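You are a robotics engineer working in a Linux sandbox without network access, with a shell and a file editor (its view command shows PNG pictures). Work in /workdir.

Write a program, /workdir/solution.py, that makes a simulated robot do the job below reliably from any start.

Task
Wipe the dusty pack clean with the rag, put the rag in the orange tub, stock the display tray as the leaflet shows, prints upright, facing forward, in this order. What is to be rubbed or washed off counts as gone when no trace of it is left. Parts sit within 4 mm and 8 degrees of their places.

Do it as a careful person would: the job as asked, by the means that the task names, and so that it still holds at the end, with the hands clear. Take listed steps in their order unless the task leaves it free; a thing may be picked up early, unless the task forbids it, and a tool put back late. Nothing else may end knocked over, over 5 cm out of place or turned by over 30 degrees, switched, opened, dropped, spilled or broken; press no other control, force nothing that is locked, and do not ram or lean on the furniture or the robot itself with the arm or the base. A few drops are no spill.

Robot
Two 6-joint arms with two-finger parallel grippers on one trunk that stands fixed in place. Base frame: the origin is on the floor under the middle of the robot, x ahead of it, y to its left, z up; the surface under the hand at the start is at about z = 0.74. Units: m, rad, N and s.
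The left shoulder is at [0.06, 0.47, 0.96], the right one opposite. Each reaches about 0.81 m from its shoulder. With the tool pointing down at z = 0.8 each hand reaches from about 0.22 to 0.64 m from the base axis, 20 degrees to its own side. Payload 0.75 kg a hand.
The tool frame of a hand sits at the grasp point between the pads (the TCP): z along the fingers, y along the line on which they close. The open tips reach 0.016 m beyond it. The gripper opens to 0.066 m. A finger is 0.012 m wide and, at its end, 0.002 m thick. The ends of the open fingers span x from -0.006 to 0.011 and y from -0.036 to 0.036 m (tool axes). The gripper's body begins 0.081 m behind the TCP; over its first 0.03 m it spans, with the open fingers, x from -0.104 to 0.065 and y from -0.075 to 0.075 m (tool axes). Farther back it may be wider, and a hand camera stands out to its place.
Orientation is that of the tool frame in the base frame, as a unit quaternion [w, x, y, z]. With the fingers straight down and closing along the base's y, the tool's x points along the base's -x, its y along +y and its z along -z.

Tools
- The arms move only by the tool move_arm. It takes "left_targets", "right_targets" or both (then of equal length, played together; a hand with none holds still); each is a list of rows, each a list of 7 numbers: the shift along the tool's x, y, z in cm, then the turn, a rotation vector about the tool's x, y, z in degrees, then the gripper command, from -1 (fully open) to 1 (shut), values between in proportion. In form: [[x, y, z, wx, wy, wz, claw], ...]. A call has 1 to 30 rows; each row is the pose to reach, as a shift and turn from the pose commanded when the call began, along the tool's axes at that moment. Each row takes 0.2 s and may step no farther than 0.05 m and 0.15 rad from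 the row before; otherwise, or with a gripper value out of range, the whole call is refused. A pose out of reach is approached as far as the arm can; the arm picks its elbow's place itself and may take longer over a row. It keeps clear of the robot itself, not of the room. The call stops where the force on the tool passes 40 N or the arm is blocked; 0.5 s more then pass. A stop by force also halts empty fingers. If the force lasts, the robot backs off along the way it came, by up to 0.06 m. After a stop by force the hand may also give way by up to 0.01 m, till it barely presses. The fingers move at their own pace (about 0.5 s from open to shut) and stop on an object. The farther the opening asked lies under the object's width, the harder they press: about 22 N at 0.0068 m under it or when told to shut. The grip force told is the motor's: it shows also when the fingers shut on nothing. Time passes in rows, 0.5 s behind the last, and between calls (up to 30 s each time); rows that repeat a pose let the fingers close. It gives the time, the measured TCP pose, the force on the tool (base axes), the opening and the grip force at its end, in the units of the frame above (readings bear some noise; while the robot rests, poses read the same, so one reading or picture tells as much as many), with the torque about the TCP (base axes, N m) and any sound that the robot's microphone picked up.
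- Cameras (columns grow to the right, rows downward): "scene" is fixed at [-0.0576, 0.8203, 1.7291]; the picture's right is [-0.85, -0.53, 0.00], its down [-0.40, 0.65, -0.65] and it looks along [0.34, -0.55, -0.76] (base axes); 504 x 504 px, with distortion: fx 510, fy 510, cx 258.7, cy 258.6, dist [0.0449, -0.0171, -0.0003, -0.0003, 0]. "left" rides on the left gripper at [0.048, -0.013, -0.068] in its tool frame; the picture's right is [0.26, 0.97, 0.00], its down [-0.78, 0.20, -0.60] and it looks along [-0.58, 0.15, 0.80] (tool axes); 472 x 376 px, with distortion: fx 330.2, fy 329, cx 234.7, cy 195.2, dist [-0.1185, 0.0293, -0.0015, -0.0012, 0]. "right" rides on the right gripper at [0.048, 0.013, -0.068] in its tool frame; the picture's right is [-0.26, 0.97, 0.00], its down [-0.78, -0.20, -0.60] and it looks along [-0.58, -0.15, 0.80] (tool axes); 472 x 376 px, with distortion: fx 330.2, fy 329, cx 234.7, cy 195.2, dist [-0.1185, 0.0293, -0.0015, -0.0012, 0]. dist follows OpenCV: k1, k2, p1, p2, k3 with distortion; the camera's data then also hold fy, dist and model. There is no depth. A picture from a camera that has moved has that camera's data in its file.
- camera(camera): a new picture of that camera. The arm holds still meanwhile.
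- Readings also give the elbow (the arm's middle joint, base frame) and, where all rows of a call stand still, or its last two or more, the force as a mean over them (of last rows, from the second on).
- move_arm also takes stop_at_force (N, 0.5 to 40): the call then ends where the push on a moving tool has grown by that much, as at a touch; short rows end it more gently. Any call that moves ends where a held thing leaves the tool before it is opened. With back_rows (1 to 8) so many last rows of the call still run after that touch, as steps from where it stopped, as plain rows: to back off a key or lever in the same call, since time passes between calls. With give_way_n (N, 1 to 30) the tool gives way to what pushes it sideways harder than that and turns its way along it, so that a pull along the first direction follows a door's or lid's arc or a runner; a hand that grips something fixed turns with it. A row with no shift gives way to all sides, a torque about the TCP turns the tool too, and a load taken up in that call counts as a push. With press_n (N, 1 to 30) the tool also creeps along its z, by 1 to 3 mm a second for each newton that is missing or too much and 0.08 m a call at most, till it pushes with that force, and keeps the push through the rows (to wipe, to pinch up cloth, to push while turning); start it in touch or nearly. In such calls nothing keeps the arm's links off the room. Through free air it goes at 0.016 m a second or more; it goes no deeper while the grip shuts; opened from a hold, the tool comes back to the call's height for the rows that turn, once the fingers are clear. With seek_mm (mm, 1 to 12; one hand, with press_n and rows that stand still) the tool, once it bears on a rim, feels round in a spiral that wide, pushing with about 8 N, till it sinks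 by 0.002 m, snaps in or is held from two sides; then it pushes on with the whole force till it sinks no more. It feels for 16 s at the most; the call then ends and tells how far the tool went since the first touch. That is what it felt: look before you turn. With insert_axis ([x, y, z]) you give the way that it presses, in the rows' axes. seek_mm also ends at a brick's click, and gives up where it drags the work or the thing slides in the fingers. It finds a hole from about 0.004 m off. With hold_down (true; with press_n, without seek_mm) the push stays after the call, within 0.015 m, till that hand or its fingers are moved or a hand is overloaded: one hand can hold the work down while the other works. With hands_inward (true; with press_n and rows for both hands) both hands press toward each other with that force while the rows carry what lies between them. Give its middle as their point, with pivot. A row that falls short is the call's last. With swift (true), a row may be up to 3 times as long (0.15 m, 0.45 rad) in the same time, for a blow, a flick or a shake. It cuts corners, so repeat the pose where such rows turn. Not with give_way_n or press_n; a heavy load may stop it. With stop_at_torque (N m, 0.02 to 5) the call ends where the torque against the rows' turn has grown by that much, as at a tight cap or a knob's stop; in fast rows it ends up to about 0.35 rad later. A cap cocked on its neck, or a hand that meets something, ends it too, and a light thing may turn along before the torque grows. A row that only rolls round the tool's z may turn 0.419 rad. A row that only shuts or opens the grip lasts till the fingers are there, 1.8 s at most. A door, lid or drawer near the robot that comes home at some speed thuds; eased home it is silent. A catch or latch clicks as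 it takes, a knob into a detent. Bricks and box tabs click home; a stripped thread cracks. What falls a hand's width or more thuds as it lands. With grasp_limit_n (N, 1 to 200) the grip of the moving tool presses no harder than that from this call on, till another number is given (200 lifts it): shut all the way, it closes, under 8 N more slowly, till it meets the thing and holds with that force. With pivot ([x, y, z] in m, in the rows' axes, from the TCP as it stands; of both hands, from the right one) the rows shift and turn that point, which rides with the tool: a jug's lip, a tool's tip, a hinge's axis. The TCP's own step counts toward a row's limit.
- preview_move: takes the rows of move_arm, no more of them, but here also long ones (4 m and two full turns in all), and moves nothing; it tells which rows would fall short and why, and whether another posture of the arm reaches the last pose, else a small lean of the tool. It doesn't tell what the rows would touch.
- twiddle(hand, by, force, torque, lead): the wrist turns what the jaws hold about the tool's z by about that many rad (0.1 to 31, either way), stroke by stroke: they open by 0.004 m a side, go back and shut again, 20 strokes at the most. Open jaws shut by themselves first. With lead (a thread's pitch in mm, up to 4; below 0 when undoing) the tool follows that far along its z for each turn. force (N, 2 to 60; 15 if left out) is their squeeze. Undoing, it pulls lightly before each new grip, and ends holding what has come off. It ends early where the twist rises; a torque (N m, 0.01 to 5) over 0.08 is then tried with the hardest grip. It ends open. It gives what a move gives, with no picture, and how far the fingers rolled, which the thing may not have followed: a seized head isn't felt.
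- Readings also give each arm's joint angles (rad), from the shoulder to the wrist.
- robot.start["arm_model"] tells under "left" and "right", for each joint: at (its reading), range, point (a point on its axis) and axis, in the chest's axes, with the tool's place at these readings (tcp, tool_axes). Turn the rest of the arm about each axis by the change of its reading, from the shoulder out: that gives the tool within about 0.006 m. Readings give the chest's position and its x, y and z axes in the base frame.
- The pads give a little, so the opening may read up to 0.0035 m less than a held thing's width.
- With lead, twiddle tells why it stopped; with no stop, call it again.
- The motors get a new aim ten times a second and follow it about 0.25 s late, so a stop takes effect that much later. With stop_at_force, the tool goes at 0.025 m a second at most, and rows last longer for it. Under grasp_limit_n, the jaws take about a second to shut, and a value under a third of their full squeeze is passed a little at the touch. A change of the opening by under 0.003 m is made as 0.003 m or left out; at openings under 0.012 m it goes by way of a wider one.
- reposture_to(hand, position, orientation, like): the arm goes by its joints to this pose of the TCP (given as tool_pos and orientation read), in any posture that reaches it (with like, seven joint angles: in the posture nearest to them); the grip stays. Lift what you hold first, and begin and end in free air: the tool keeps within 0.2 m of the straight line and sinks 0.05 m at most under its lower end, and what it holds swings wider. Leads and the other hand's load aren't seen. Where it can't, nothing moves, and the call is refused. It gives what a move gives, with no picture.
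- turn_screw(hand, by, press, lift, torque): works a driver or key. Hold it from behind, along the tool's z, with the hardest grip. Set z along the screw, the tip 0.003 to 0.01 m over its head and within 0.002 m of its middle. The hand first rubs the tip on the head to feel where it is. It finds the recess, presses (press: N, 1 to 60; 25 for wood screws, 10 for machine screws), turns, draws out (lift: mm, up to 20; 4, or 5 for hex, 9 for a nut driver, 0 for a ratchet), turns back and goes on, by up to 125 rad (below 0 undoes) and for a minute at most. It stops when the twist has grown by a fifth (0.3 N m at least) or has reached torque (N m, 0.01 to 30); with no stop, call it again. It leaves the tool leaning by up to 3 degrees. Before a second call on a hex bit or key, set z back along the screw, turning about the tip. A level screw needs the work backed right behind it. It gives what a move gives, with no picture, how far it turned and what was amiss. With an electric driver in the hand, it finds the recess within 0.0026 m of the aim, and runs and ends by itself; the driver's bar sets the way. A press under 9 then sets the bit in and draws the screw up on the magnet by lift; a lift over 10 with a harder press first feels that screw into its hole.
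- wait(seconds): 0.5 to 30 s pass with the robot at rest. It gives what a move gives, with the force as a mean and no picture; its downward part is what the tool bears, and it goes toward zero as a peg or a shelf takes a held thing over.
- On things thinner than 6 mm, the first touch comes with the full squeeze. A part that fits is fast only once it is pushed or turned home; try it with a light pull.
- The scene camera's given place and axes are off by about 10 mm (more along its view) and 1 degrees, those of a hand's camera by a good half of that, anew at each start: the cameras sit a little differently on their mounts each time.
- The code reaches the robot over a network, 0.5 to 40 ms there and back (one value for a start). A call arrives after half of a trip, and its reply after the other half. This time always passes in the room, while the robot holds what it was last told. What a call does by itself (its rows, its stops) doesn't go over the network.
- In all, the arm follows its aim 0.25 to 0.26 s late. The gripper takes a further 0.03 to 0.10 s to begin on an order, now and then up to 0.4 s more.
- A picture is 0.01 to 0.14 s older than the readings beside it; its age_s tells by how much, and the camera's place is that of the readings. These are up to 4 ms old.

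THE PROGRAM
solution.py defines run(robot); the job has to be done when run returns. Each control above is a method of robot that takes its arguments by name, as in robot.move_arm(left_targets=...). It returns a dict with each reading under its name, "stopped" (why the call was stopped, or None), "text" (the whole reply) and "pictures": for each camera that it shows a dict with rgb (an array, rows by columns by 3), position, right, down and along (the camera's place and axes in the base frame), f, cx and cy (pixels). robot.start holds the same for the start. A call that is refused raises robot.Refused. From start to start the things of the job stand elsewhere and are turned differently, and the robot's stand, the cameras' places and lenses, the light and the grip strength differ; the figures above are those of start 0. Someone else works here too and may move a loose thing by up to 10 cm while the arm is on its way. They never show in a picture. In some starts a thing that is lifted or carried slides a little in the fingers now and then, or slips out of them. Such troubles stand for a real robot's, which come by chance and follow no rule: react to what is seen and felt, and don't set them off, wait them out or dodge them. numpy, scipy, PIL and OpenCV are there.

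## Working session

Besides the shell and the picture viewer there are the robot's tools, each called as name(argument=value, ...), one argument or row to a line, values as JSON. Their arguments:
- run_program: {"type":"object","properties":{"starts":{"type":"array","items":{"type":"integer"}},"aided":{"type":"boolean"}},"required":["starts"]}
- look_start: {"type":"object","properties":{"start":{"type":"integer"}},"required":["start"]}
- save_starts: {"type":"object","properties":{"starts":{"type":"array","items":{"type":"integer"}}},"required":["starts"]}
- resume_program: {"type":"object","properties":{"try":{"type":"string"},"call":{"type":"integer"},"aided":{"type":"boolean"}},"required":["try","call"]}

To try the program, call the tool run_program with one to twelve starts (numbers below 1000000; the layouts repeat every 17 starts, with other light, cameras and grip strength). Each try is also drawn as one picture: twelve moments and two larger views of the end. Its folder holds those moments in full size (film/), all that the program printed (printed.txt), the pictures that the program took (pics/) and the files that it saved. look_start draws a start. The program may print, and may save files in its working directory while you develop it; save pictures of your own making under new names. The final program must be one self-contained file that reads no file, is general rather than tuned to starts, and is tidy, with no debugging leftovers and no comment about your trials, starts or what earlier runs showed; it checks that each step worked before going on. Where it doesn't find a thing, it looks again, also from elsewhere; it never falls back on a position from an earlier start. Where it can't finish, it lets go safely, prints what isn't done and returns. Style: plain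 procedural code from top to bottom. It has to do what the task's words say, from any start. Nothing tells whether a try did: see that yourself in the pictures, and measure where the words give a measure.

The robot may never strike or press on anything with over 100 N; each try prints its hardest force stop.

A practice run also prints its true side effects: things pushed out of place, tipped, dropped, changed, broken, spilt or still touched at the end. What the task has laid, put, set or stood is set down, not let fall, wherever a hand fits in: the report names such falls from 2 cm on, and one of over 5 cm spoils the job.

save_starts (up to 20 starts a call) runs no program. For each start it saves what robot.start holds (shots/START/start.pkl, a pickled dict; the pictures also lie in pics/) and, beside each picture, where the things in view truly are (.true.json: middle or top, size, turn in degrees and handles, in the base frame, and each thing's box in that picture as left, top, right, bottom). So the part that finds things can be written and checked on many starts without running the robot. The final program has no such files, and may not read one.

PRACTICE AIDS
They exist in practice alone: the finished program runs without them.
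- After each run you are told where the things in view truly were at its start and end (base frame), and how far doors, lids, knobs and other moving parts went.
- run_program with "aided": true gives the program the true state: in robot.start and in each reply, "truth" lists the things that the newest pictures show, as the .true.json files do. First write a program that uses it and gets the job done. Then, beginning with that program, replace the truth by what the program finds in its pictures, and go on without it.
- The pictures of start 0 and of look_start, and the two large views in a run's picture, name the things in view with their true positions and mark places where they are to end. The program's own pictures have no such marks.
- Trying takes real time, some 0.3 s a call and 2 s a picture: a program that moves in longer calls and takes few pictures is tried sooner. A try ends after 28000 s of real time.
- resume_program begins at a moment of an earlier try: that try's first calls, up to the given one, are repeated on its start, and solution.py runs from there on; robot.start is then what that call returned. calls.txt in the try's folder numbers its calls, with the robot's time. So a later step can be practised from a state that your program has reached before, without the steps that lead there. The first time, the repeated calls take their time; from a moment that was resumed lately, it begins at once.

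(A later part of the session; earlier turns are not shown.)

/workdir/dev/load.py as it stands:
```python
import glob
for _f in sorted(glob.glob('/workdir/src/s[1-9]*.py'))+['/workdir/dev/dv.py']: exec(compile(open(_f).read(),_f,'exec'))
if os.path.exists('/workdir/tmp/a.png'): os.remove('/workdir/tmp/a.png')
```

```bash
cd /workdir && cat src/s8_stock.py src/s9_run.py dev/full.py dev/hook.py dev/dv.py
```

```text
# ---------------------------------------------------------------- racks

def lane(colour):
    return where("tray") @ shift(LANES[colour], 0, 0.003)


def sits(name, seat, distance, degrees):
    d = nudge_of(inv(seat) @ where(name))
    return bool((abs(d) < spread_of(distance, degrees)).all())


def watch_tray(name, cameras):
    """Fit the thing in the right hand and the tray under it."""
    unsettle(name, "right", 0.0004, 0.8)
    for camera in cameras:
        view = snap(camera)
        if camera == "left" or "rack" in name:
            lock_on(view, name, [name], 30)
        confirm(view, "tray")


def rests(name, parent, seat, spread, cameras):
    """Whether the pictures bear out that a thing just let go rests in its seat."""
    enter(name, parent, inv(where(parent)) @ seat, spread)
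    fits = []
    for camera in cameras:
        view = snap(camera)
        confirm(view, "tray")
        fits.append(agreement(view, [name]))
    note("rests", name, str(fits), show(inv(seat) @ where(name)))
    return sum(count * (share - 0.5) for count, share in fits) > 0


def rack_way(M):
    return [M, shift(z=0.075) @ M]


def pick_rack(name, onward):
    root = root_of(name)
    G = choose("right", name, rack_grasps(), rack_way(where(name)) + rack_way(onward), 0.064)
    travel("right", rack_way(where(name))[1] @ G, 0.064)
    confirm(snap("right"), root)
    if not 0.044 < close_on("right", name, G, 20, shift(z=0.022) @ G) < 0.057:
        raise Trouble(f"the {name} is not in the fingers")
    seize(name, "right", G, 2.5)
    glide("right", rack_way(where("right"))[1:])
    refit(snap("right"), name, pinch_point(name, "right"))


def serves(name, *places):
    """Whether one grasp on a rack serves at all these places."""
    return any(True for _ in ranked("right", rack_grasps(), sum(map(rack_way, places), []), 0.064, [name]))


def turn_rack(name, goal):
    """Set a rack down on a free spot nearby, turned so that it can be carried to the goal from there."""
    here, around = where(name), obstacles("right", [name], False)[0]
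    spots = [(abs(turned) / 900 + np.hypot(x - here[0, 3], y - here[1, 3]), on_table(x, y, yaw_of(here) + turned * DEG))
             for x, y, turned in np.mgrid[0.36:0.6:0.04, -0.64:-0.2:0.04, -150:181:30].reshape(3, -1).T]
    for _, M in sorted(spots, key=lambda spot: spot[0]):
        if gap_round(name, M, around) > 0.02 and serves(name, M, goal) and serves(name, here, M):
            pick_rack(name, M)
            travel("right", tool_for(name, "right", rack_way(M)[1]))
            glide("right", [tool_for(name, "right", M @ shift(z=-0.002))], 0.03)
            let_go(name, "right", None, 0.064, 0.08)
            put(name, *M[:2, 3], yaw_of(M), flat(0.004, 3))
            note("rack turned", show(inv(here) @ M))
            return check(name)
    raise Trouble(f"there is no spot to turn the {name}")


def set_rack(colour):
    name = colour + " rack"
    if S.things[name].parent != "right":
        check(root_of(name))
        if not serves(name, where(name), lane(colour)):
            turn_rack(name, lane(colour))
        pick_rack(name, lane(colour))
    travel("right", tool_for(name, "right", rack_way(lane(colour))[1]))
    unsettle(name, "right", 0.001, 2)
    confirm(inspect(name, "right", face("left", lane(colour), (0, 0, 0.07))), "tray")
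    for height in (0.06, 0.018):
        watch_tray(name, SIDE)
        bring(name, "right", lane(colour) @ shift(z=height), (0, 0, 0))
    glide("right", [tool_for(name, "right", lane(colour) @ shift(z=-0.003))], 0.03)
    watch_tray(name, ["left"])
    note("rack down", show(inv(lane(colour)) @ where(name)))
    if not sits(name, lane(colour), 0.004, 4):
        glide("right", rack_way(where("right"))[1:])
        raise Trouble(f"the {name} does not go down")
    let_go(name, "right", "tray", 0.064, 0.08)
    if not rests(name, "tray", lane(colour), flat(0.0012, 0.7), SIDE):
        raise Lost(name)
    park("left")
    if not sits(name, lane(colour), 0.003, 3):
        raise Trouble(f"the {name} does not sit in its lane")


# ---------------------------------------------------------------- packs

CLEAR_OF_FINS = shift(z=0.06)
CLEAR_OF_PACKS = shift(z=0.068) @ rx(20 * DEG) @ shift(z=0.062)
MEETING = shift(0.36, 0, 0.975) @ rz(-np.pi / 2)
PACK_FORCE, PACK_GAP = 7, 0.026


def sort_packs():
    """The packs for each rack, by the colour of the stripes on their seals.

    They are taken front first, but the one nearest to the left hand stays to the last."""
    purple = dict.fromkeys(PACKS, 0.0)
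    for turned in (0, 25):
        view = look("left", "carton", turned)
        confirm(view, "carton")
        for name in PACKS:
            stripes = np.array([part.mean(0) for part in S.things[name].form.sought])
            uv = pixels(view, apply(where(name, view.camera), stripes))[None]
            purple[name] += (2 * sample(view.colours["purple"], uv) - sample(view.colours["print"], uv)).mean()
    note("purple", str({k[-1]: round(float(v), 2) for k, v in purple.items()}))
    by_colour = sorted(PACKS, key=purple.get)
    return {colour: sorted(names, key=lambda name: (name == PACKS[0], PACKS.index(name) % 4))
            for colour, names in (("purple", by_colour[4:]), ("blue", by_colour[:4]))}


def pack_way(M):
    return [M, M @ CLEAR_OF_FINS, M @ CLEAR_OF_PACKS]


def pick_pack(name, hand, onward):
    """Draw a pack out of its slot, with a grasp that also serves at the onward poses."""
    root = root_of(name)
    G = choose(hand, name, pack_grasps(hand), pack_way(where(name)) + onward, PACK_GAP, PACKS)
    travel(hand, where(name) @ shift(z=0.05) @ G, PACK_GAP)
    if not any(confirm(view, root) for _, view in zip(range(3), face(OTHER[hand], where(name), (0, 0, 0.07)))):
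        raise Moved(root)
    width = close_on(hand, name, G, PACK_FORCE, shift(z=0.036) @ G)
    note("pack gripped", width, show(G))
    if not 0.011 < width < 0.023:
        raise Trouble(f"{name} is not in the fingers")
    way = pack_way(where(name))
    seize(name, hand, G, (3, 2, 3))
    glide(hand, [tool_for(name, hand, M) for M in way[1:]], 0.05)


def hand_over(name, seat):
    park("right")
    travel("left", tool_for(name, "left", MEETING))
    unsettle(name, "left", 0.001, (5, 2, 3))
    inspect(name, "left", face("right", where(name), (0, 0, 0), 12))
    note("pack shown", show(inv(MEETING) @ where(name)))
    back, around = shift(z=-0.05), obstacles("right", [name])
    for G in ranked("right", pack_grasps("right"), [where(name), *pack_way(seat)], 0.04, PACKS):
        if burden("right", [where(name) @ G @ back]) < np.inf and room("right", [where(name) @ G], 0.04, around) > 0.008:
            break
    else:
        raise Trouble("the hands have no way to meet")
    travel("right", where(name) @ G @ back, 0.04)
    glide("right", [where(name) @ G], 0.04)
    settle("right", where(name) @ G, TIP, 0.001, 3)
    width = pinch("right", PACK_FORCE)
    note("taken over", width, show(G))
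    if not 0.011 < width < 0.023:
        raise Trouble(f"{name} is not in the right hand's fingers")
    seize(name, "right", G, 3)
    set_grip("left", 0.04)
    glide("left", [where("left") @ shift(z=-0.06)])
    park("left")


def insert_pack(name, rack, k):
    def seat(M=np.eye(4)):
        return where(rack) @ slot(k) @ M

    foot = (0, 0, -0.06)
    travel("right", tool_for(name, "right", seat(CLEAR_OF_PACKS)))
    unsettle(name, "right", 0.001, 3)
    confirm(inspect(name, "right", face("left", where(name), foot)), "tray")
    confirm(snap("right"), "tray")
    glide("right", [tool_for(name, "right", seat(CLEAR_OF_FINS))])
    for _ in range(3):
        bring(name, "right", seat(shift(z=0.04)), foot)
        watch_tray(name, ["left"])
        if abs(apply(inv(seat()) @ where(name), foot)[0]) < 0.0013:
            break
    glide("right", [tool_for(name, "right", seat())], 0.03)
    watch_tray(name, ["left"])
    note("pack down", show(inv(seat()) @ where(name)))
    if not sits(name, seat(), (0.004, 0.007, 0.006), (10, 5, 8)):
        glide("right", [seat(CLEAR_OF_FINS) @ inv(seat()) @ where("right")])
        raise Trouble(f"{name} does not go down")
    let_go(name, "right", rack, PACK_GAP, 0.06)
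    if not rests(name, rack, seat(rx(-1.5 * DEG)), spread_of((0.0015, 0.0007, 0.0007), (1, 0.5, 0.7)), ["left"]):
        raise Lost(name)
    park("left")


def stock_pack(name, colour, k):
    rack = colour + " rack"
    if S.things[name].parent == "carton":
        park("right")
        tools = {other: where(other, "carton") @ CLEAR_OF_FINS @ grasp((-0.016, 0, 0.032), -55, 12)
                 for other in members("carton")}
        if len(tools) == 1:
            put_back("carton")
        elif PACKS[1] not in tools and stretch("left", where("carton"), [tools[name]]) > REACH:
            bring_within_reach("carton", list(tools.values()))
        pick_pack(name, "left", [MEETING])
    if S.things[name].parent == "left":
        hand_over(name, where(rack) @ slot(k))
    if S.things[name].parent == rack:
        pick_pack(name, "right", pack_way(where(rack) @ slot(k)))
    insert_pack(name, rack, k)


# ---------------------------------------------------------------- sign and tickets

def socket(name):
    return where("tray") @ shift(*np.array(SOCKETS[name]) / 1000, 0.0345)


def plug_card(name):
    up = shift(z=0.04)
    if S.things[name].parent != "right":
        root = root_of(name)
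        check(root)
        G = choose("right", name, card_grasps(name), [where(name), where(name) @ up, socket(name), socket(name) @ up], 0.025)
        travel("right", where(name) @ up @ G, 0.025)
        if name != "sign":
            confirm(snap("right"), root)
        close_on("right", name, G, 200, shift(z=0.022) @ G)
        seize(name, "right", G, (1, 1.5, 1))
        if name != "sign":
            S.things[name].form = label_shape()
        glide("right", [tool_for(name, "right", where(name) @ up)], 0.04)
    travel("right", tool_for(name, "right", socket(name) @ up))
    views = face("left", socket(name), (0, 0, 0.06 if name == "sign" else 0.03))
    confirm(inspect(name, "right", views), "tray")
    confirm(snap("right"), "tray")
    bring(name, "right", socket(name) @ shift(z=0.026), (0, 0, 0), 0.03)
    confirm(inspect(name, "right", views), "tray")
    bring(name, "right", socket(name) @ shift(z=0.023), (0, 0, 0), 0.03, 0.0006, 5)
    note("at mouth", show(inv(socket(name)) @ where(name)))
    for height in (0.008, -0.003):
        glide("right", [tool_for(name, "right", socket(name) @ shift(z=height))], 0.02)
        watch_tray(name, ["left"])
        note("card down", show(inv(socket(name)) @ where(name)), str(S.reply["right_force"]))
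        if not sits(name, socket(name), (0.004, 0.004, height + 0.007), 6):
            glide("right", [tool_for(name, "right", socket(name) @ up)], 0.04)
            unsettle(name, "right", 0.001, 2)
            raise Trouble(f"the {name} does not go in")
    let_go(name, "right", "tray", 0.025, 0.04)
    if not rests(name, "tray", socket(name), spread_of(0.0007, (2.5, 1.5, 2)), ["left"]):
        raise Lost(name)
    park("left")


def draw_tray_near():
    """Bring the far end of the tray within the right hand's reach."""
    bring_within_reach("tray", [
        shift(LANES["purple"]) @ slot(3) @ CLEAR_OF_FINS @ grasp((0.016, 0, 0.032), 45, 8),
        shift(0, 0.1123, 0.075) @ grasp((0.03, 0, 0.132), 60)])


# ---------------------------------------------------------------- the job

def held(hand):
    return [name for name in family(hand) if name not in fingers(hand)]


def recover(trouble):
    lost = [trouble.args[0]] if isinstance(trouble, Lost) else []
    if isinstance(trouble, Dropped):
        hand = trouble.args[0]
        S.rag_held = False
        lost = held(hand)
        for name in lost:
            note("dropped", name, show(where(name)), str([(t['name'], t.get('centre'), t['yaw'], t['tilt']) for t in S.reply.get('truth', []) if 0]))
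            hand_to(name, None, np.zeros(6))
            mark(name, False)
    for hand in SIDE:
        if not held(hand) and not (hand == "left" and S.rag_held):
            if S.grip[hand] == 0:
                set_grip(hand, 0.03 if S.opening[hand] < 0.025 else 0.066)
                glide(hand, [where(hand) @ shift(z=-0.04)])
            park(hand)
    for name in lost:
        spot = np.array([*where(name)[:2, 3], 0.78])
        snap("scene")
        for hand in SIDE:
            for turned in (0, 35):
                if not held(hand):
                    look(hand, name, turned, 60, 1.2, spot)
            park(hand)
        if name in STANDING:
            put(name, *spot[:2], 0, flat(0.05, 30))
            find(name)
        elif isinstance(trouble, Dropped):
            raise RuntimeError(name)
        else:
            raise RuntimeError("lost " + name)
    if isinstance(trouble, Moved):
        find(trouble.args[0])


def attempt(step, *arguments):
    for _ in range(3):
        try:
            return step(*arguments)
        except Trouble as trouble:
            print(f"{step.__name__}{arguments}: {type(trouble).__name__} {trouble}")
            try:
                recover(trouble)
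            except RuntimeError:
                return
    raise RuntimeError(step.__name__)


def run(robot):
    begin(robot)
    S.rag_held, S.dust = False, None
    survey(robot.start)
    packs = attempt(sort_packs)
    attempt(wipe)
    attempt(put_rag_away)
    park("left")
    park("right")
    attempt(draw_tray_near)
    for colour in LANES:
        attempt(set_rack, colour)
    for colour in LANES:
        for name, k in zip(packs[colour], (3, 2, 1, 0)):
            attempt(stock_pack, name, colour, k)
    attempt(plug_card, "sign")
    attempt(put_back, "tray")
    attempt(plug_card, "purple ticket")
    attempt(plug_card, "blue ticket")
    park("right")
    park("left")

_run=run
NO=int(os.getcwd().split('start')[-1]) if 'start' in os.getcwd() else 5000
class Done(Exception): pass
if NO<1000:
    def wipe(): pass
    def put_rag_away(): pass
elif NO<2000:
    def draw_tray_near():
        note('idle');S.robot.wait(seconds=10);note('idle');S.robot.wait(seconds=10);note('idle')
        for a,d in ((25,25),(5,30)):
            M=where(DUSTY)
            if aim_camera('right',apply(M,(0,0,.012)),.15,slant(yaw_of(M)+(90+a)*DEG,d)): confirm(snap('right'),'carton')
        raise Done
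def final_truth():
    T=[t for c in ('scene',) for t in S.robot.camera(camera=c).get('truth',[])]
    P=lambda t:pose(t.get('centre',t.get('top')))@rz(t['yaw']*DEG)
    tr=[t for t in T if t['name']=='display tray']
    if not tr: return
    I=inv(P(tr[0])@shift(z=-.0272));out=[]
    seats=[shift(x,0,.003)@slot(k) for x in LANES.values() for k in range(4)]+[shift(x,0,.0302) for x in LANES.values()]+[shift(x/1000,y/1000,.0345+(.075 if n=='sign' else .03)) for n,(x,y) in SOCKETS.items()]
    for t in T:
        if any(w in t['name'] for w in('pack','rack','sign','price')):
            M=I@P(t);d=min((M[:3,3]-s[:3,3] for s in seats),key=norm)*1000;out.append(f"{t['name'].split()[-1][:2]}{norm(d):.1f}"+(f"({d[0]:+.0f}{d[1]:+.0f}{d[2]:+.0f}/{yaw_of(M)/DEG:.0f}/{t['tilt']})" if norm(d)>2.5 else '') if norm(d)<30 else t['name'].split()[-1][:2]+'?')
    _print(*out);note('final',*out)
def run(robot):
    try: _run(Counted(robot))
    except Done: pass
    except Exception as e:
        import traceback;note('crash',traceback.format_exc());print('CRASH',repr(e),[f.name for f in traceback.extract_tb(e.__traceback__)][2:])
    finally: final_truth();note('end',f'cpu {time.process_time():.0f}');dump()

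# dev: log every picture, dump at exit
_snap=snap
def snap(camera):
    v=_snap(camera)
    if LOG: LOG[-1]['after']=LOG[-1].get('after') or None
    keep(v,sys._getframe(1).f_code.co_name+'<'+sys._getframe(2).f_code.co_name);return v
_lock=lock_on
def lock_on(view,name,mem,least,spans=None):
    r=_lock(view,name,mem,least,spans)
    if LOG and LOG[-1]['picture'] is view.picture:
        LOG[-1].setdefault('locks',[]).append((name,round(r)))
        if r: LOG[-1]['mem']=remember()
    return r
TN={'tray':'display tray','blue rack':0,'purple rack':0,'tub':0,'sign':'red sign','blue ticket':'blue price ticket','purple ticket':'purple price ticket'}
def errors(tag=''):
    r=S.robot.camera(camera='scene');T=truths(r);out=[]
    for n,k in TN.items():
        if (k or n) in TRUE:
            M=where(n);t=TRUE[k or n];c=apply(M,(0,0,{'sign':.075}.get(n,.03)));out.append(f"{n[:8]} {((c[:2]-t.get('centre',t.get('top'))[:2])*1000).round()} {wrap(yaw_of(M)-t['yaw']*DEG)/DEG:.0f}")
    P=np.array([t['centre'] for t in T if 'pack' in t['name']])
    if len(P): out.append('packs '+str([round(norm(P-where(p)[:3,3],axis=1).min()*1000) for p in PACKS]))
    print(tag,f"t={S.reply['t']:.0f} n={len(LOG)} cpu={time.process_time():.0f}",' | '.join(out))

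NOTES=open('notes.txt','w');T0=time.time()
def note(tag,*a):
    print(f"[{S.reply['t']:.0f}s r{time.time()-T0:.0f} n{len(LOG)} c{getattr(S.robot,'n',0)}] {tag}",*[np.round(v*1000,1) if isinstance(v,float) else v for v in a],f"| op {S.opening['left']*1000:.1f} {S.opening['right']*1000:.1f}",file=NOTES,flush=True)
_print=print
def print(*a,**k):
    if 'file' not in k and hasattr(S,'reply'): note('!!',*map(str,a));_print(f'n{len(LOG)}',*a,**k)
    else: _print(*a,**k)
class Counted:
    def __init__(s,r): s.r=r;s.n=0;s.start=r.start;s.Refused=r.Refused
    def __getattr__(s,k):
        f=getattr(s.r,k)
        def g(**kw): s.n+=1;return f(**kw)
        return g
def checkpoint(tag):
    d={k:v for k,v in vars(S).items() if k!='robot'};pickle.dump((d,S.robot.n,S.robot.start),open(f'/workdir/tmp/ck_{tag}.pkl','wb'));print('CHECKPOINT',tag,S.robot.n)
def reload(tag,robot):
    d,n,st=pickle.load(open(f'/workdir/tmp/ck_{tag}.pkl','rb'));S.robot=Counted(robot);S.robot.n=n;S.robot.start=st
    begin(S.robot);list_things();forms={k:t.form for k,t in S.things.items()};vars(S).update(d)
    for k,t in S.things.items(): t.form=forms[k]
# dev helpers (exec'd after the src files)
import pickle,sys,os,time
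np.set_printoptions(precision=2,suppress=True,linewidth=170)
def overlay(view,names=None,sc=2,rot=True):
    im=cv2.resize(np.ascontiguousarray(view.picture['rgb'][:,:,::-1]),None,fx=sc,fy=sc,interpolation=cv2.INTER_CUBIC)
    for name in (names if names is not None else [n for n in family_of_all() if S.things[n].form.outlined and n!="leaflet"]):
        s=outline(view,name)
        if not len(s[0]): continue
        uv=pixels(view,apply(where(name,view.camera),s[0]));_,off,cl=find_edges(view,name,s,3)
        for a,o,c in zip(uv,off,cl):
            cv2.circle(im,tuple(np.round(((a+.5)*sc-.5)*8).astype(int).tolist()),8,(0,255,0) if c>0 and abs(o)<1.2 else (0,0,255),-1,cv2.LINE_AA,3)
    return im[::-1,::-1].copy() if rot and view.camera!='scene camera' else im
def sheet(ims,name,cols=3):
    H=max(i.shape[0] for i in ims);W=max(i.shape[1] for i in ims);M=np.zeros(((len(ims)+cols-1)//cols*H,cols*W,3),np.uint8)
    for k,im in enumerate(ims): M[k//cols*H:k//cols*H+im.shape[0],k%cols*W:k%cols*W+im.shape[1]]=im
    cv2.imwrite(name,M)
def label(im,t): cv2.putText(im,str(t),(3,14),0,0.5,(0,255,255),1);return im
def show(M): return np.r_[M[:3,3]*1000,turn_of(M)/DEG].round(1)
LOG=[]
def keep(view,tag=''):
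    LOG.append(dict(tag=tag,camera=view.camera,picture=view.picture,q={h:S.q[h].copy() for h in SIDE},opening=dict(S.opening),mem=remember(),reply=S.reply));return view
def dump(): 
    for e in LOG:
        for f in e['mem'][2].values(): f['form']=None
    pickle.dump((S.robot.start,LOG),open('log.pkl','wb'))
def recall(e):
    S.q={h:e['q'][h].copy() for h in SIDE};S.load={h:gravity_torques(h,S.q[h]) for h in SIDE};S.opening=dict(e['opening']);S.x,S.P=e['mem'][0].copy(),e['mem'][1].copy()
    old=S.things;S.things={k:SimpleNamespace(**{**f,'form':old[k].form if k in old else None}) for k,f in e['mem'][2].items()}
    return view_of(e['camera'].split()[0],e['picture'])
TRUE={}
def truths(r):
    for t in r.get('truth',[]): TRUE[t['name']]=t
    return r.get('truth',[])
def tpose(name): t=TRUE[name];return on_table(*t.get('centre',t.get('top'))[:2],t['yaw']*DEG)
def state(h): return f"t={S.reply['t']:.0f} op={S.opening[h]*1000:.1f} g={S.reply[h+'_grip_force']} F={S.reply[h+'_force']}"
def fitshape(obs,build,par,free,spans,prior=2.0,loose=(.003,1.5)):
    """obs: list of (entry-like recall function giving view, name). per-observation pose is free."""
    from scipy.spatial import cKDTree
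    D=[np.zeros(6) for _ in obs];p0=dict(par)
    for span in spans:
        names=free if span<=7 else [];N=6*len(obs)+len(names);H=np.zeros((N,N));g=np.zeros(N);rs=[];cache={}
        for a,(get,name,arg) in enumerate(obs):
            if arg not in cache:
                cache[arg]=(build(par,arg),[build({**par,k:par[k]+.01},arg) for k in names])
            form,alts=cache[arg]
            v=get();t=S.things[name];t.form=form;t.pose=t.pose@nudge(S.x[t.at])@nudge(D[a]);S.x[t.at]=0
            s=outline(v,name);W=1/spread_of(*loose)**2;sl=slice(6*a,6*a+6);H[sl,sl]+=np.diag(W);g[sl]-=W*D[a]
            if len(s[0])<4: continue
            n,off,cl=find_edges(v,name,s,span);M=where(name,v.camera);X=apply(M,s[0])
            slope=(np.c_[n,-(n*X[:,:2]).sum(1)/X[:,2]]*v.picture['f']/X[:,2:])@M[:3,:3]
            J=np.zeros((len(X),N));J[:,sl]=np.c_[slope,np.cross(s[0],slope)]
            for k,f in enumerate(alts):
                d,i=cKDTree(f.points).query(s[0]);J[:,6*len(obs)+k]=((f.points[i]-s[0])*slope).sum(1)/.01*(d<1e-4)
            no=max(.5,span/4);w=cl/no**2/(1+(off/no)**2);H+=J.T@(J*w[:,None]);g+=J.T@(w*off);rs.append(off[cl>0])
        for k,nm in enumerate(names): H[6*len(obs)+k,6*len(obs)+k]+=1/prior**2;g[6*len(obs)+k]-=(par[nm]-p0[nm])/prior**2
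        x=np.linalg.solve(H,g)
        for a in range(len(obs)): D[a]+=x[6*a:6*a+6]
        for k,nm in enumerate(names): par[nm]+=x[6*len(obs)+k]
    print('med',np.median(abs(np.concatenate(rs))).round(2),len(np.concatenate(rs)),{k:round(float(v),2) for k,v in par.items()})
    return D
def posed(obs,D,build,par):
    for (get,name,arg),d in zip(obs,D):
        v=get();t=S.things[name];t.form=build(par,arg);t.pose=t.pose@nudge(S.x[t.at])@nudge(d);S.x[t.at]=0;yield v,name
def ray(v,u,rot=False):
    p=v.picture;u=np.array(u,float)
    if rot: u=v.size-1-u
    K=np.array([[p['f'],0,p['cx']],[0,p['fy'],p['cy']],[0,0,1]]);n=cv2.undistortPoints(u[None,None],K,np.array(p['dist']))[0,0]
    C=where(v.camera);return C[:3,3],C[:3,:3]@np.r_[n,1]
def at_z(v,u,z,rot=False):
    e,r=ray(v,u,rot);return e+r*(z-e[2])/r[2]
def tri(rays):
    A=sum(np.eye(3)-np.outer(unit(r),unit(r)) for e,r in rays);return np.linalg.solve(A,sum((np.eye(3)-np.outer(unit(r),unit(r)))@e for e,r in rays))
def loadrun(run):
    import glob
    d=sorted(glob.glob(f'/workdir/runs/{run}*'))[0];st,L=pickle.load(open(d+'/log.pkl','rb'));begin(SimpleNamespace(start=st));list_things();return L
```

```bash
cd /workdir && cat tmp/ov.py tmp/raw.py tmp/ls.py tmp/t6.py; ls runs; grep -n -A30 "rests sign" runs/021_start3*/notes.txt | tail -32
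```

```text
exec(open('/workdir/dev/load.py').read())
L=loadrun(sys.argv[1]);cols,sc=int(sys.argv[2]),float(sys.argv[3]);sel=eval(sys.argv[4]) if len(sys.argv)>4 else range(len(L));ims=[]
for i in sel:
    if i>=len(L): continue
    v=recall(L[i]);im=overlay(v,[n for n in family_of_all() if S.things[n].form.outlined and n!='leaflet'],max(sc,1))
    if sc<1: im=cv2.resize(im,None,fx=sc,fy=sc,interpolation=cv2.INTER_AREA)
    ims.append(label(im[:int(376*sc),:int(472*sc)].copy(),f"{i%len(L)} {v.camera[0]} {L[i]['tag'][:22]}"))
sheet(ims,'tmp/a.png',cols)
exec(open('/workdir/dev/load.py').read())
L=loadrun(sys.argv[1]);cols,sc=int(sys.argv[2]),float(sys.argv[3]);ims=[]
for i in eval(sys.argv[4]):
    if i>=len(L): continue
    im=L[i]['picture']['rgb'][:,:,::-1]
    if L[i]['camera'][0]!='s': im=im[::-1,::-1]
    ims.append(label(cv2.resize(np.ascontiguousarray(im),None,fx=sc,fy=sc,interpolation=cv2.INTER_AREA if sc<1 else cv2.INTER_CUBIC),f"{i%len(L)} {L[i]['camera'][0]} {L[i]['tag'][:22]}"))
sheet(ims,'tmp/a.png',cols)
import pickle,sys,glob
st,L=pickle.load(open(sorted(glob.glob(f'/workdir/runs/{sys.argv[1]}*'))[0]+'/log.pkl','rb'))
for i in (eval(sys.argv[2]) if len(sys.argv)>2 else range(len(L))):
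    if i<len(L): print(i,f"{L[i]['reply']['t']:.0f}",L[i]['camera'][0],L[i]['tag'],' '.join(f'{n}:{r}' for n,r in L[i].get('locks',[])))
exec(open('/workdir/dev/load.py').read())
P=lambda t:pose(t.get('centre',t.get('top')))@rz(t['yaw']*DEG)
for run in sys.argv[1:]:
    L=loadrun(run);print(run)
    for i,e in enumerate(L):
        if i<100: continue
        T={t['name']:t for t in e['reply'].get('truth',[])}
        for n,k,h in (('purple ticket','purple price ticket',.03),('blue ticket','blue price ticket',.03),('sign','red sign',.075)):
            if e['mem'][2][n]['parent']=='right' and k in T and 'display tray' in T and e['camera'][0]=='l':
                recall(e);I=inv(P(T['display tray'])@shift(z=-.0272));sk=np.r_[SOCKETS[n],34.5+h*1000]
                print(i,n[:6],e['tag'][:10],'est',apply(where(n,'tray'),(0,0,h))*1000-sk,'true',apply(I,T[k]['centre'])*1000-sk,T[k]['tilt'],'q',e['q']['right'].round(3).tolist())
002_start1
003_start1
004_start1
005_start1
006_start1
007_start0
007_start5
007_start7
008_start1
009_start1
010_start1
011_start0
011_start11
012_start0
012_start11
013_start1
014_start1
015_start1
016_start1
017_start1
018_start1
019_start0
019_start5
020_start0
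020_start1003
020_start1010
020_start5
020_start7
020_start9
021_start10
021_start11
021_start12
021_start13
021_start15
021_start16
021_start2
021_start22
021_start24
021_start26
021_start3
021_start4
52:[915s r960 n116 c479] rests sign [(164, np.float64(0.975609756097561))] [-0.1  0.4 -0.3 -0.1 -0.4 -0.6] | op 66.1 24.9
53-[958s r1004 n121 c503] at mouth [ 0.4  0.4 22.8 -0.  -0.1  0.1] | op 66.1 2.0
54-[960s r1007 n122 c505] card down [-2.1  3.8 17.9  1.   0.6 -0.2] [-1.9, -3.6, 15.2] | op 66.1 2.0
55-[962s r1010 n122 c506] !! plug_card('purple ticket',): Trouble the purple ticket does not go in | op 66.1 2.0
56-[989s r1043 n125 c524] at mouth [-1.9  0.1 23.5  0.1  0.1  0.2] | op 66.1 2.0
57-[990s r1046 n126 c526] card down [-3.2  1.8 17.5  0.3  0.4  0.5] [-0.5, -2.3, 15.2] | op 66.1 2.0
58-[992s r1049 n126 c527] !! plug_card('purple ticket',): Trouble the purple ticket does not go in | op 66.1 2.0
59-[1020s r1085 n129 c545] at mouth [ 0.8  0.3 22.7 -0.1 -0.2 -0. ] | op 66.1 2.0
60-[1021s r1088 n130 c547] card down [ 0.4  2.4 17.3 -0.2  0.1 -0.1] [-1.4, -3.5, 16.7] | op 66.1 2.0
61-[1023s r1091 n130 c548] !! plug_card('purple ticket',): Trouble the purple ticket does not go in | op 66.1 2.0
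62-[1032s r1099 n130 c550] crash Traceback (most recent call last):
63-  File "solution.py", line 2039, in run
64-    try: _run(Counted(robot))
65-         ~~~~^^^^^^^^^^^^^^^^
66-  File "solution.py", line 1891, in run
67-    attempt(plug_card, "purple ticket")
68-    ~~~~~~~^^^^^^^^^^^^^^^^^^^^^^^^^^^^
69-  File "solution.py", line 1871, in attempt
70-    raise RuntimeError(step.__name__)
71-RuntimeError: plug_card
72- | op 66.1 2.0
73-[1032s r1099 n130 c550] !! CRASH RuntimeError('plug_card') ['attempt'] | op 66.1 2.0
74-[1032s r1100 n130 c551] final pa2.6(+1+1+2/0/73) ra2.0 pa2.6(+1+1+2/0/73) pa2.6(-1+1+2/0/73) pa2.4 ti? ra0.0 pa2.3 pa2.3 pa2.3 pa2.1 ti? si0.8 | op 66.1 2.0
75-[1032s r1100 n130 c551] end cpu 50 | op 66.1 2.0
```

```bash
cd /workdir && python tmp/ls.py 021_start3 "range(116,131)"; python tmp/raw.py 021_start3 3 1.3 "range(116,122)"; python tmp/t6.py 021_start3
```

```text
116 927 r look<check block:118 tray:476 tub:0 carton:0
117 931 r plug_card<attempt block:59
118 949 l face<inspect purple ticket:60 tray:440
119 949 r plug_card<attempt tray:76
120 956 l face<inspect purple ticket:64 tray:327
121 960 l watch_tray<plug_card purple ticket:63 tray:0
122 977 l face<inspect purple ticket:62 tray:455
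123 977 r plug_card<attempt tray:0
124 984 l face<inspect purple ticket:64 tray:338
125 990 l watch_tray<plug_card purple ticket:63 tray:0
126 1008 l face<inspect purple ticket:61 tray:443
127 1008 r plug_card<attempt tray:0
128 1015 l face<inspect purple ticket:64 tray:337
129 1021 l watch_tray<plug_card purple ticket:63 tray:322
021_start3
106 sign face<inspe est [-3.67  2.06 40.53] true [-3.   1.7 40.7] 0 q [0.443, 0.686, 0.959, 0.471, 1.309, 1.883]
108 sign face<inspe est [ 0.69  1.18 29.6 ] true [ 1.   0.7 29.7] 0 q [0.439, 0.672, 1.019, 0.473, 1.264, 1.86]
109 sign watch_tray est [-0.43  2.66 20.36] true [ 0.   2.7 20.7] 1 q [0.435, 0.674, 1.053, 0.491, 1.221, 1.839]
110 sign face<inspe est [ 1.76  1.62 43.77] true [ 2.   0.7 44.7] 1 q [0.437, 0.652, 1.009, 0.472, 1.281, 1.874]
112 sign face<inspe est [-0.33 -0.08 25.45] true [ 0.  -0.3 25.7] 0 q [0.438, 0.679, 1.023, 0.482, 1.261, 1.846]
113 sign watch_tray est [ 0.01 -0.67 10.95] true [ 1.  -1.3 11.7] 1 q [0.439, 0.683, 1.065, 0.491, 1.218, 1.821]
114 sign watch_tray est [ 0.2   0.46 -0.23] true [ 1.  -0.3  0.7] 0 q [0.438, 0.692, 1.084, 0.496, 1.193, 1.809]
118 purple face<inspe est [-2.17  1.86 43.15] true [-3.   0.3 44.7] 1 q [1.008, 0.539, 1.419, -0.018, 1.201, -0.61]
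120 purple face<inspe est [ 0.9   1.6  25.04] true [ 1.  -0.7 26.7] 1 q [1.003, 0.568, 1.432, -0.009, 1.182, -0.589]
121 purple watch_tray est [-1.76  3.34 17.89] true [-2.  -0.7 20.7] 3 q [0.999, 0.591, 1.416, 0.004, 1.182, -0.585]
122 purple face<inspe est [ 1.58  2.52 44.06] true [-1.  -1.7 46.7] 3 q [0.995, 0.558, 1.38, 0.015, 1.262, -0.589]
124 purple face<inspe est [-2.85 -0.63 26.18] true [-4.  -4.7 28.7] 3 q [1.002, 0.58, 1.406, 0.018, 1.21, -0.614]
125 purple watch_tray est [-3.    1.61 17.47] true [-3.  -2.7 20.7] 4 q [0.996, 0.592, 1.415, 0.026, 1.186, -0.618]
126 purple face<inspe est [ 0.1   0.54 43.74] true [-3.  -3.7 46.7] 3 q [0.996, 0.554, 1.387, 0.028, 1.253, -0.609]
128 purple face<inspe est [-4.47 -0.29 27.  ] true [-5.  -4.7 29.7] 3 q [1.001, 0.572, 1.417, 0.026, 1.191, -0.614]
129 purple watch_tray est [ 0.43  2.49 17.31] true [-1.  -2.7 20.7] 5 q [0.989, 0.587, 1.424, 0.033, 1.182, -0.621]
```

View /workdir/tmp/a.png

```text
The path /workdir/tmp/a.png does not exist. Please provide a valid path.
```

```bash
cd /workdir && ls -la tmp/a.png; pwd; ls tmp | head -80
```

```text
/workdir
b.png
c.png
ck_r1.pkl
ck_s1.pkl
d0.txt
d1.txt
e4.py
e5.py
e6.py
e7.py
e8.py
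e9.py
f1.py
kin.py
ls.py
m0.png
m1.png
notes.txt
ov.py
pre.py
rackposes.pkl
raw.py
s0.png
sh.py
sh2.py
t1.py
t2.py
t3.py
t4.py
t5.py
t6.py
t7.py
trayposes.pkl
u1.py
u2.py
u3.py
u4.py
u5.py
u6.py
u7.py
u8.py
u9.py
v1.py
v2.py
v3.py
v4.py
v5.py
v6.py
v7.py
v8.py
v9.py
w1.py
w2.py
w3.py
w4.py
x1.py
x2.py
x3.py
x4.py
x5.py
x6.pyls: cannot access 'tmp/a.png': No such file or directory
```

```bash
cd /workdir && python tmp/raw.py 021_start3 3 1.3 "range(116,122)"; echo rc $?; ls -la tmp/*.png; df -h /workdir | tail -1; cat dev/load.py; du -sh runs
```

```text
rc 0
-rw-r--r-- 1 agent agent 2386227 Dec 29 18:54 tmp/a.png
-rw-r--r-- 1 agent agent 1703895 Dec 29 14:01 tmp/b.png
-rw-r--r-- 1 agent agent 3103634 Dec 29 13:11 tmp/c.png
-rw-r--r-- 1 agent agent 3422880 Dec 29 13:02 tmp/m0.png
-rw-r--r-- 1 agent agent 2998642 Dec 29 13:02 tmp/m1.png
-rw-r--r-- 1 agent agent 1619942 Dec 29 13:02 tmp/s0.png
/dev/vda        252G  4.2G   77G   6% /
import glob
for _f in sorted(glob.glob('/workdir/src/s[1-9]*.py'))+['/workdir/dev/dv.py']: exec(compile(open(_f).read(),_f,'exec'))
if os.path.exists('/workdir/tmp/a.png'): os.remove('/workdir/tmp/a.png')
2.7G	runs
```

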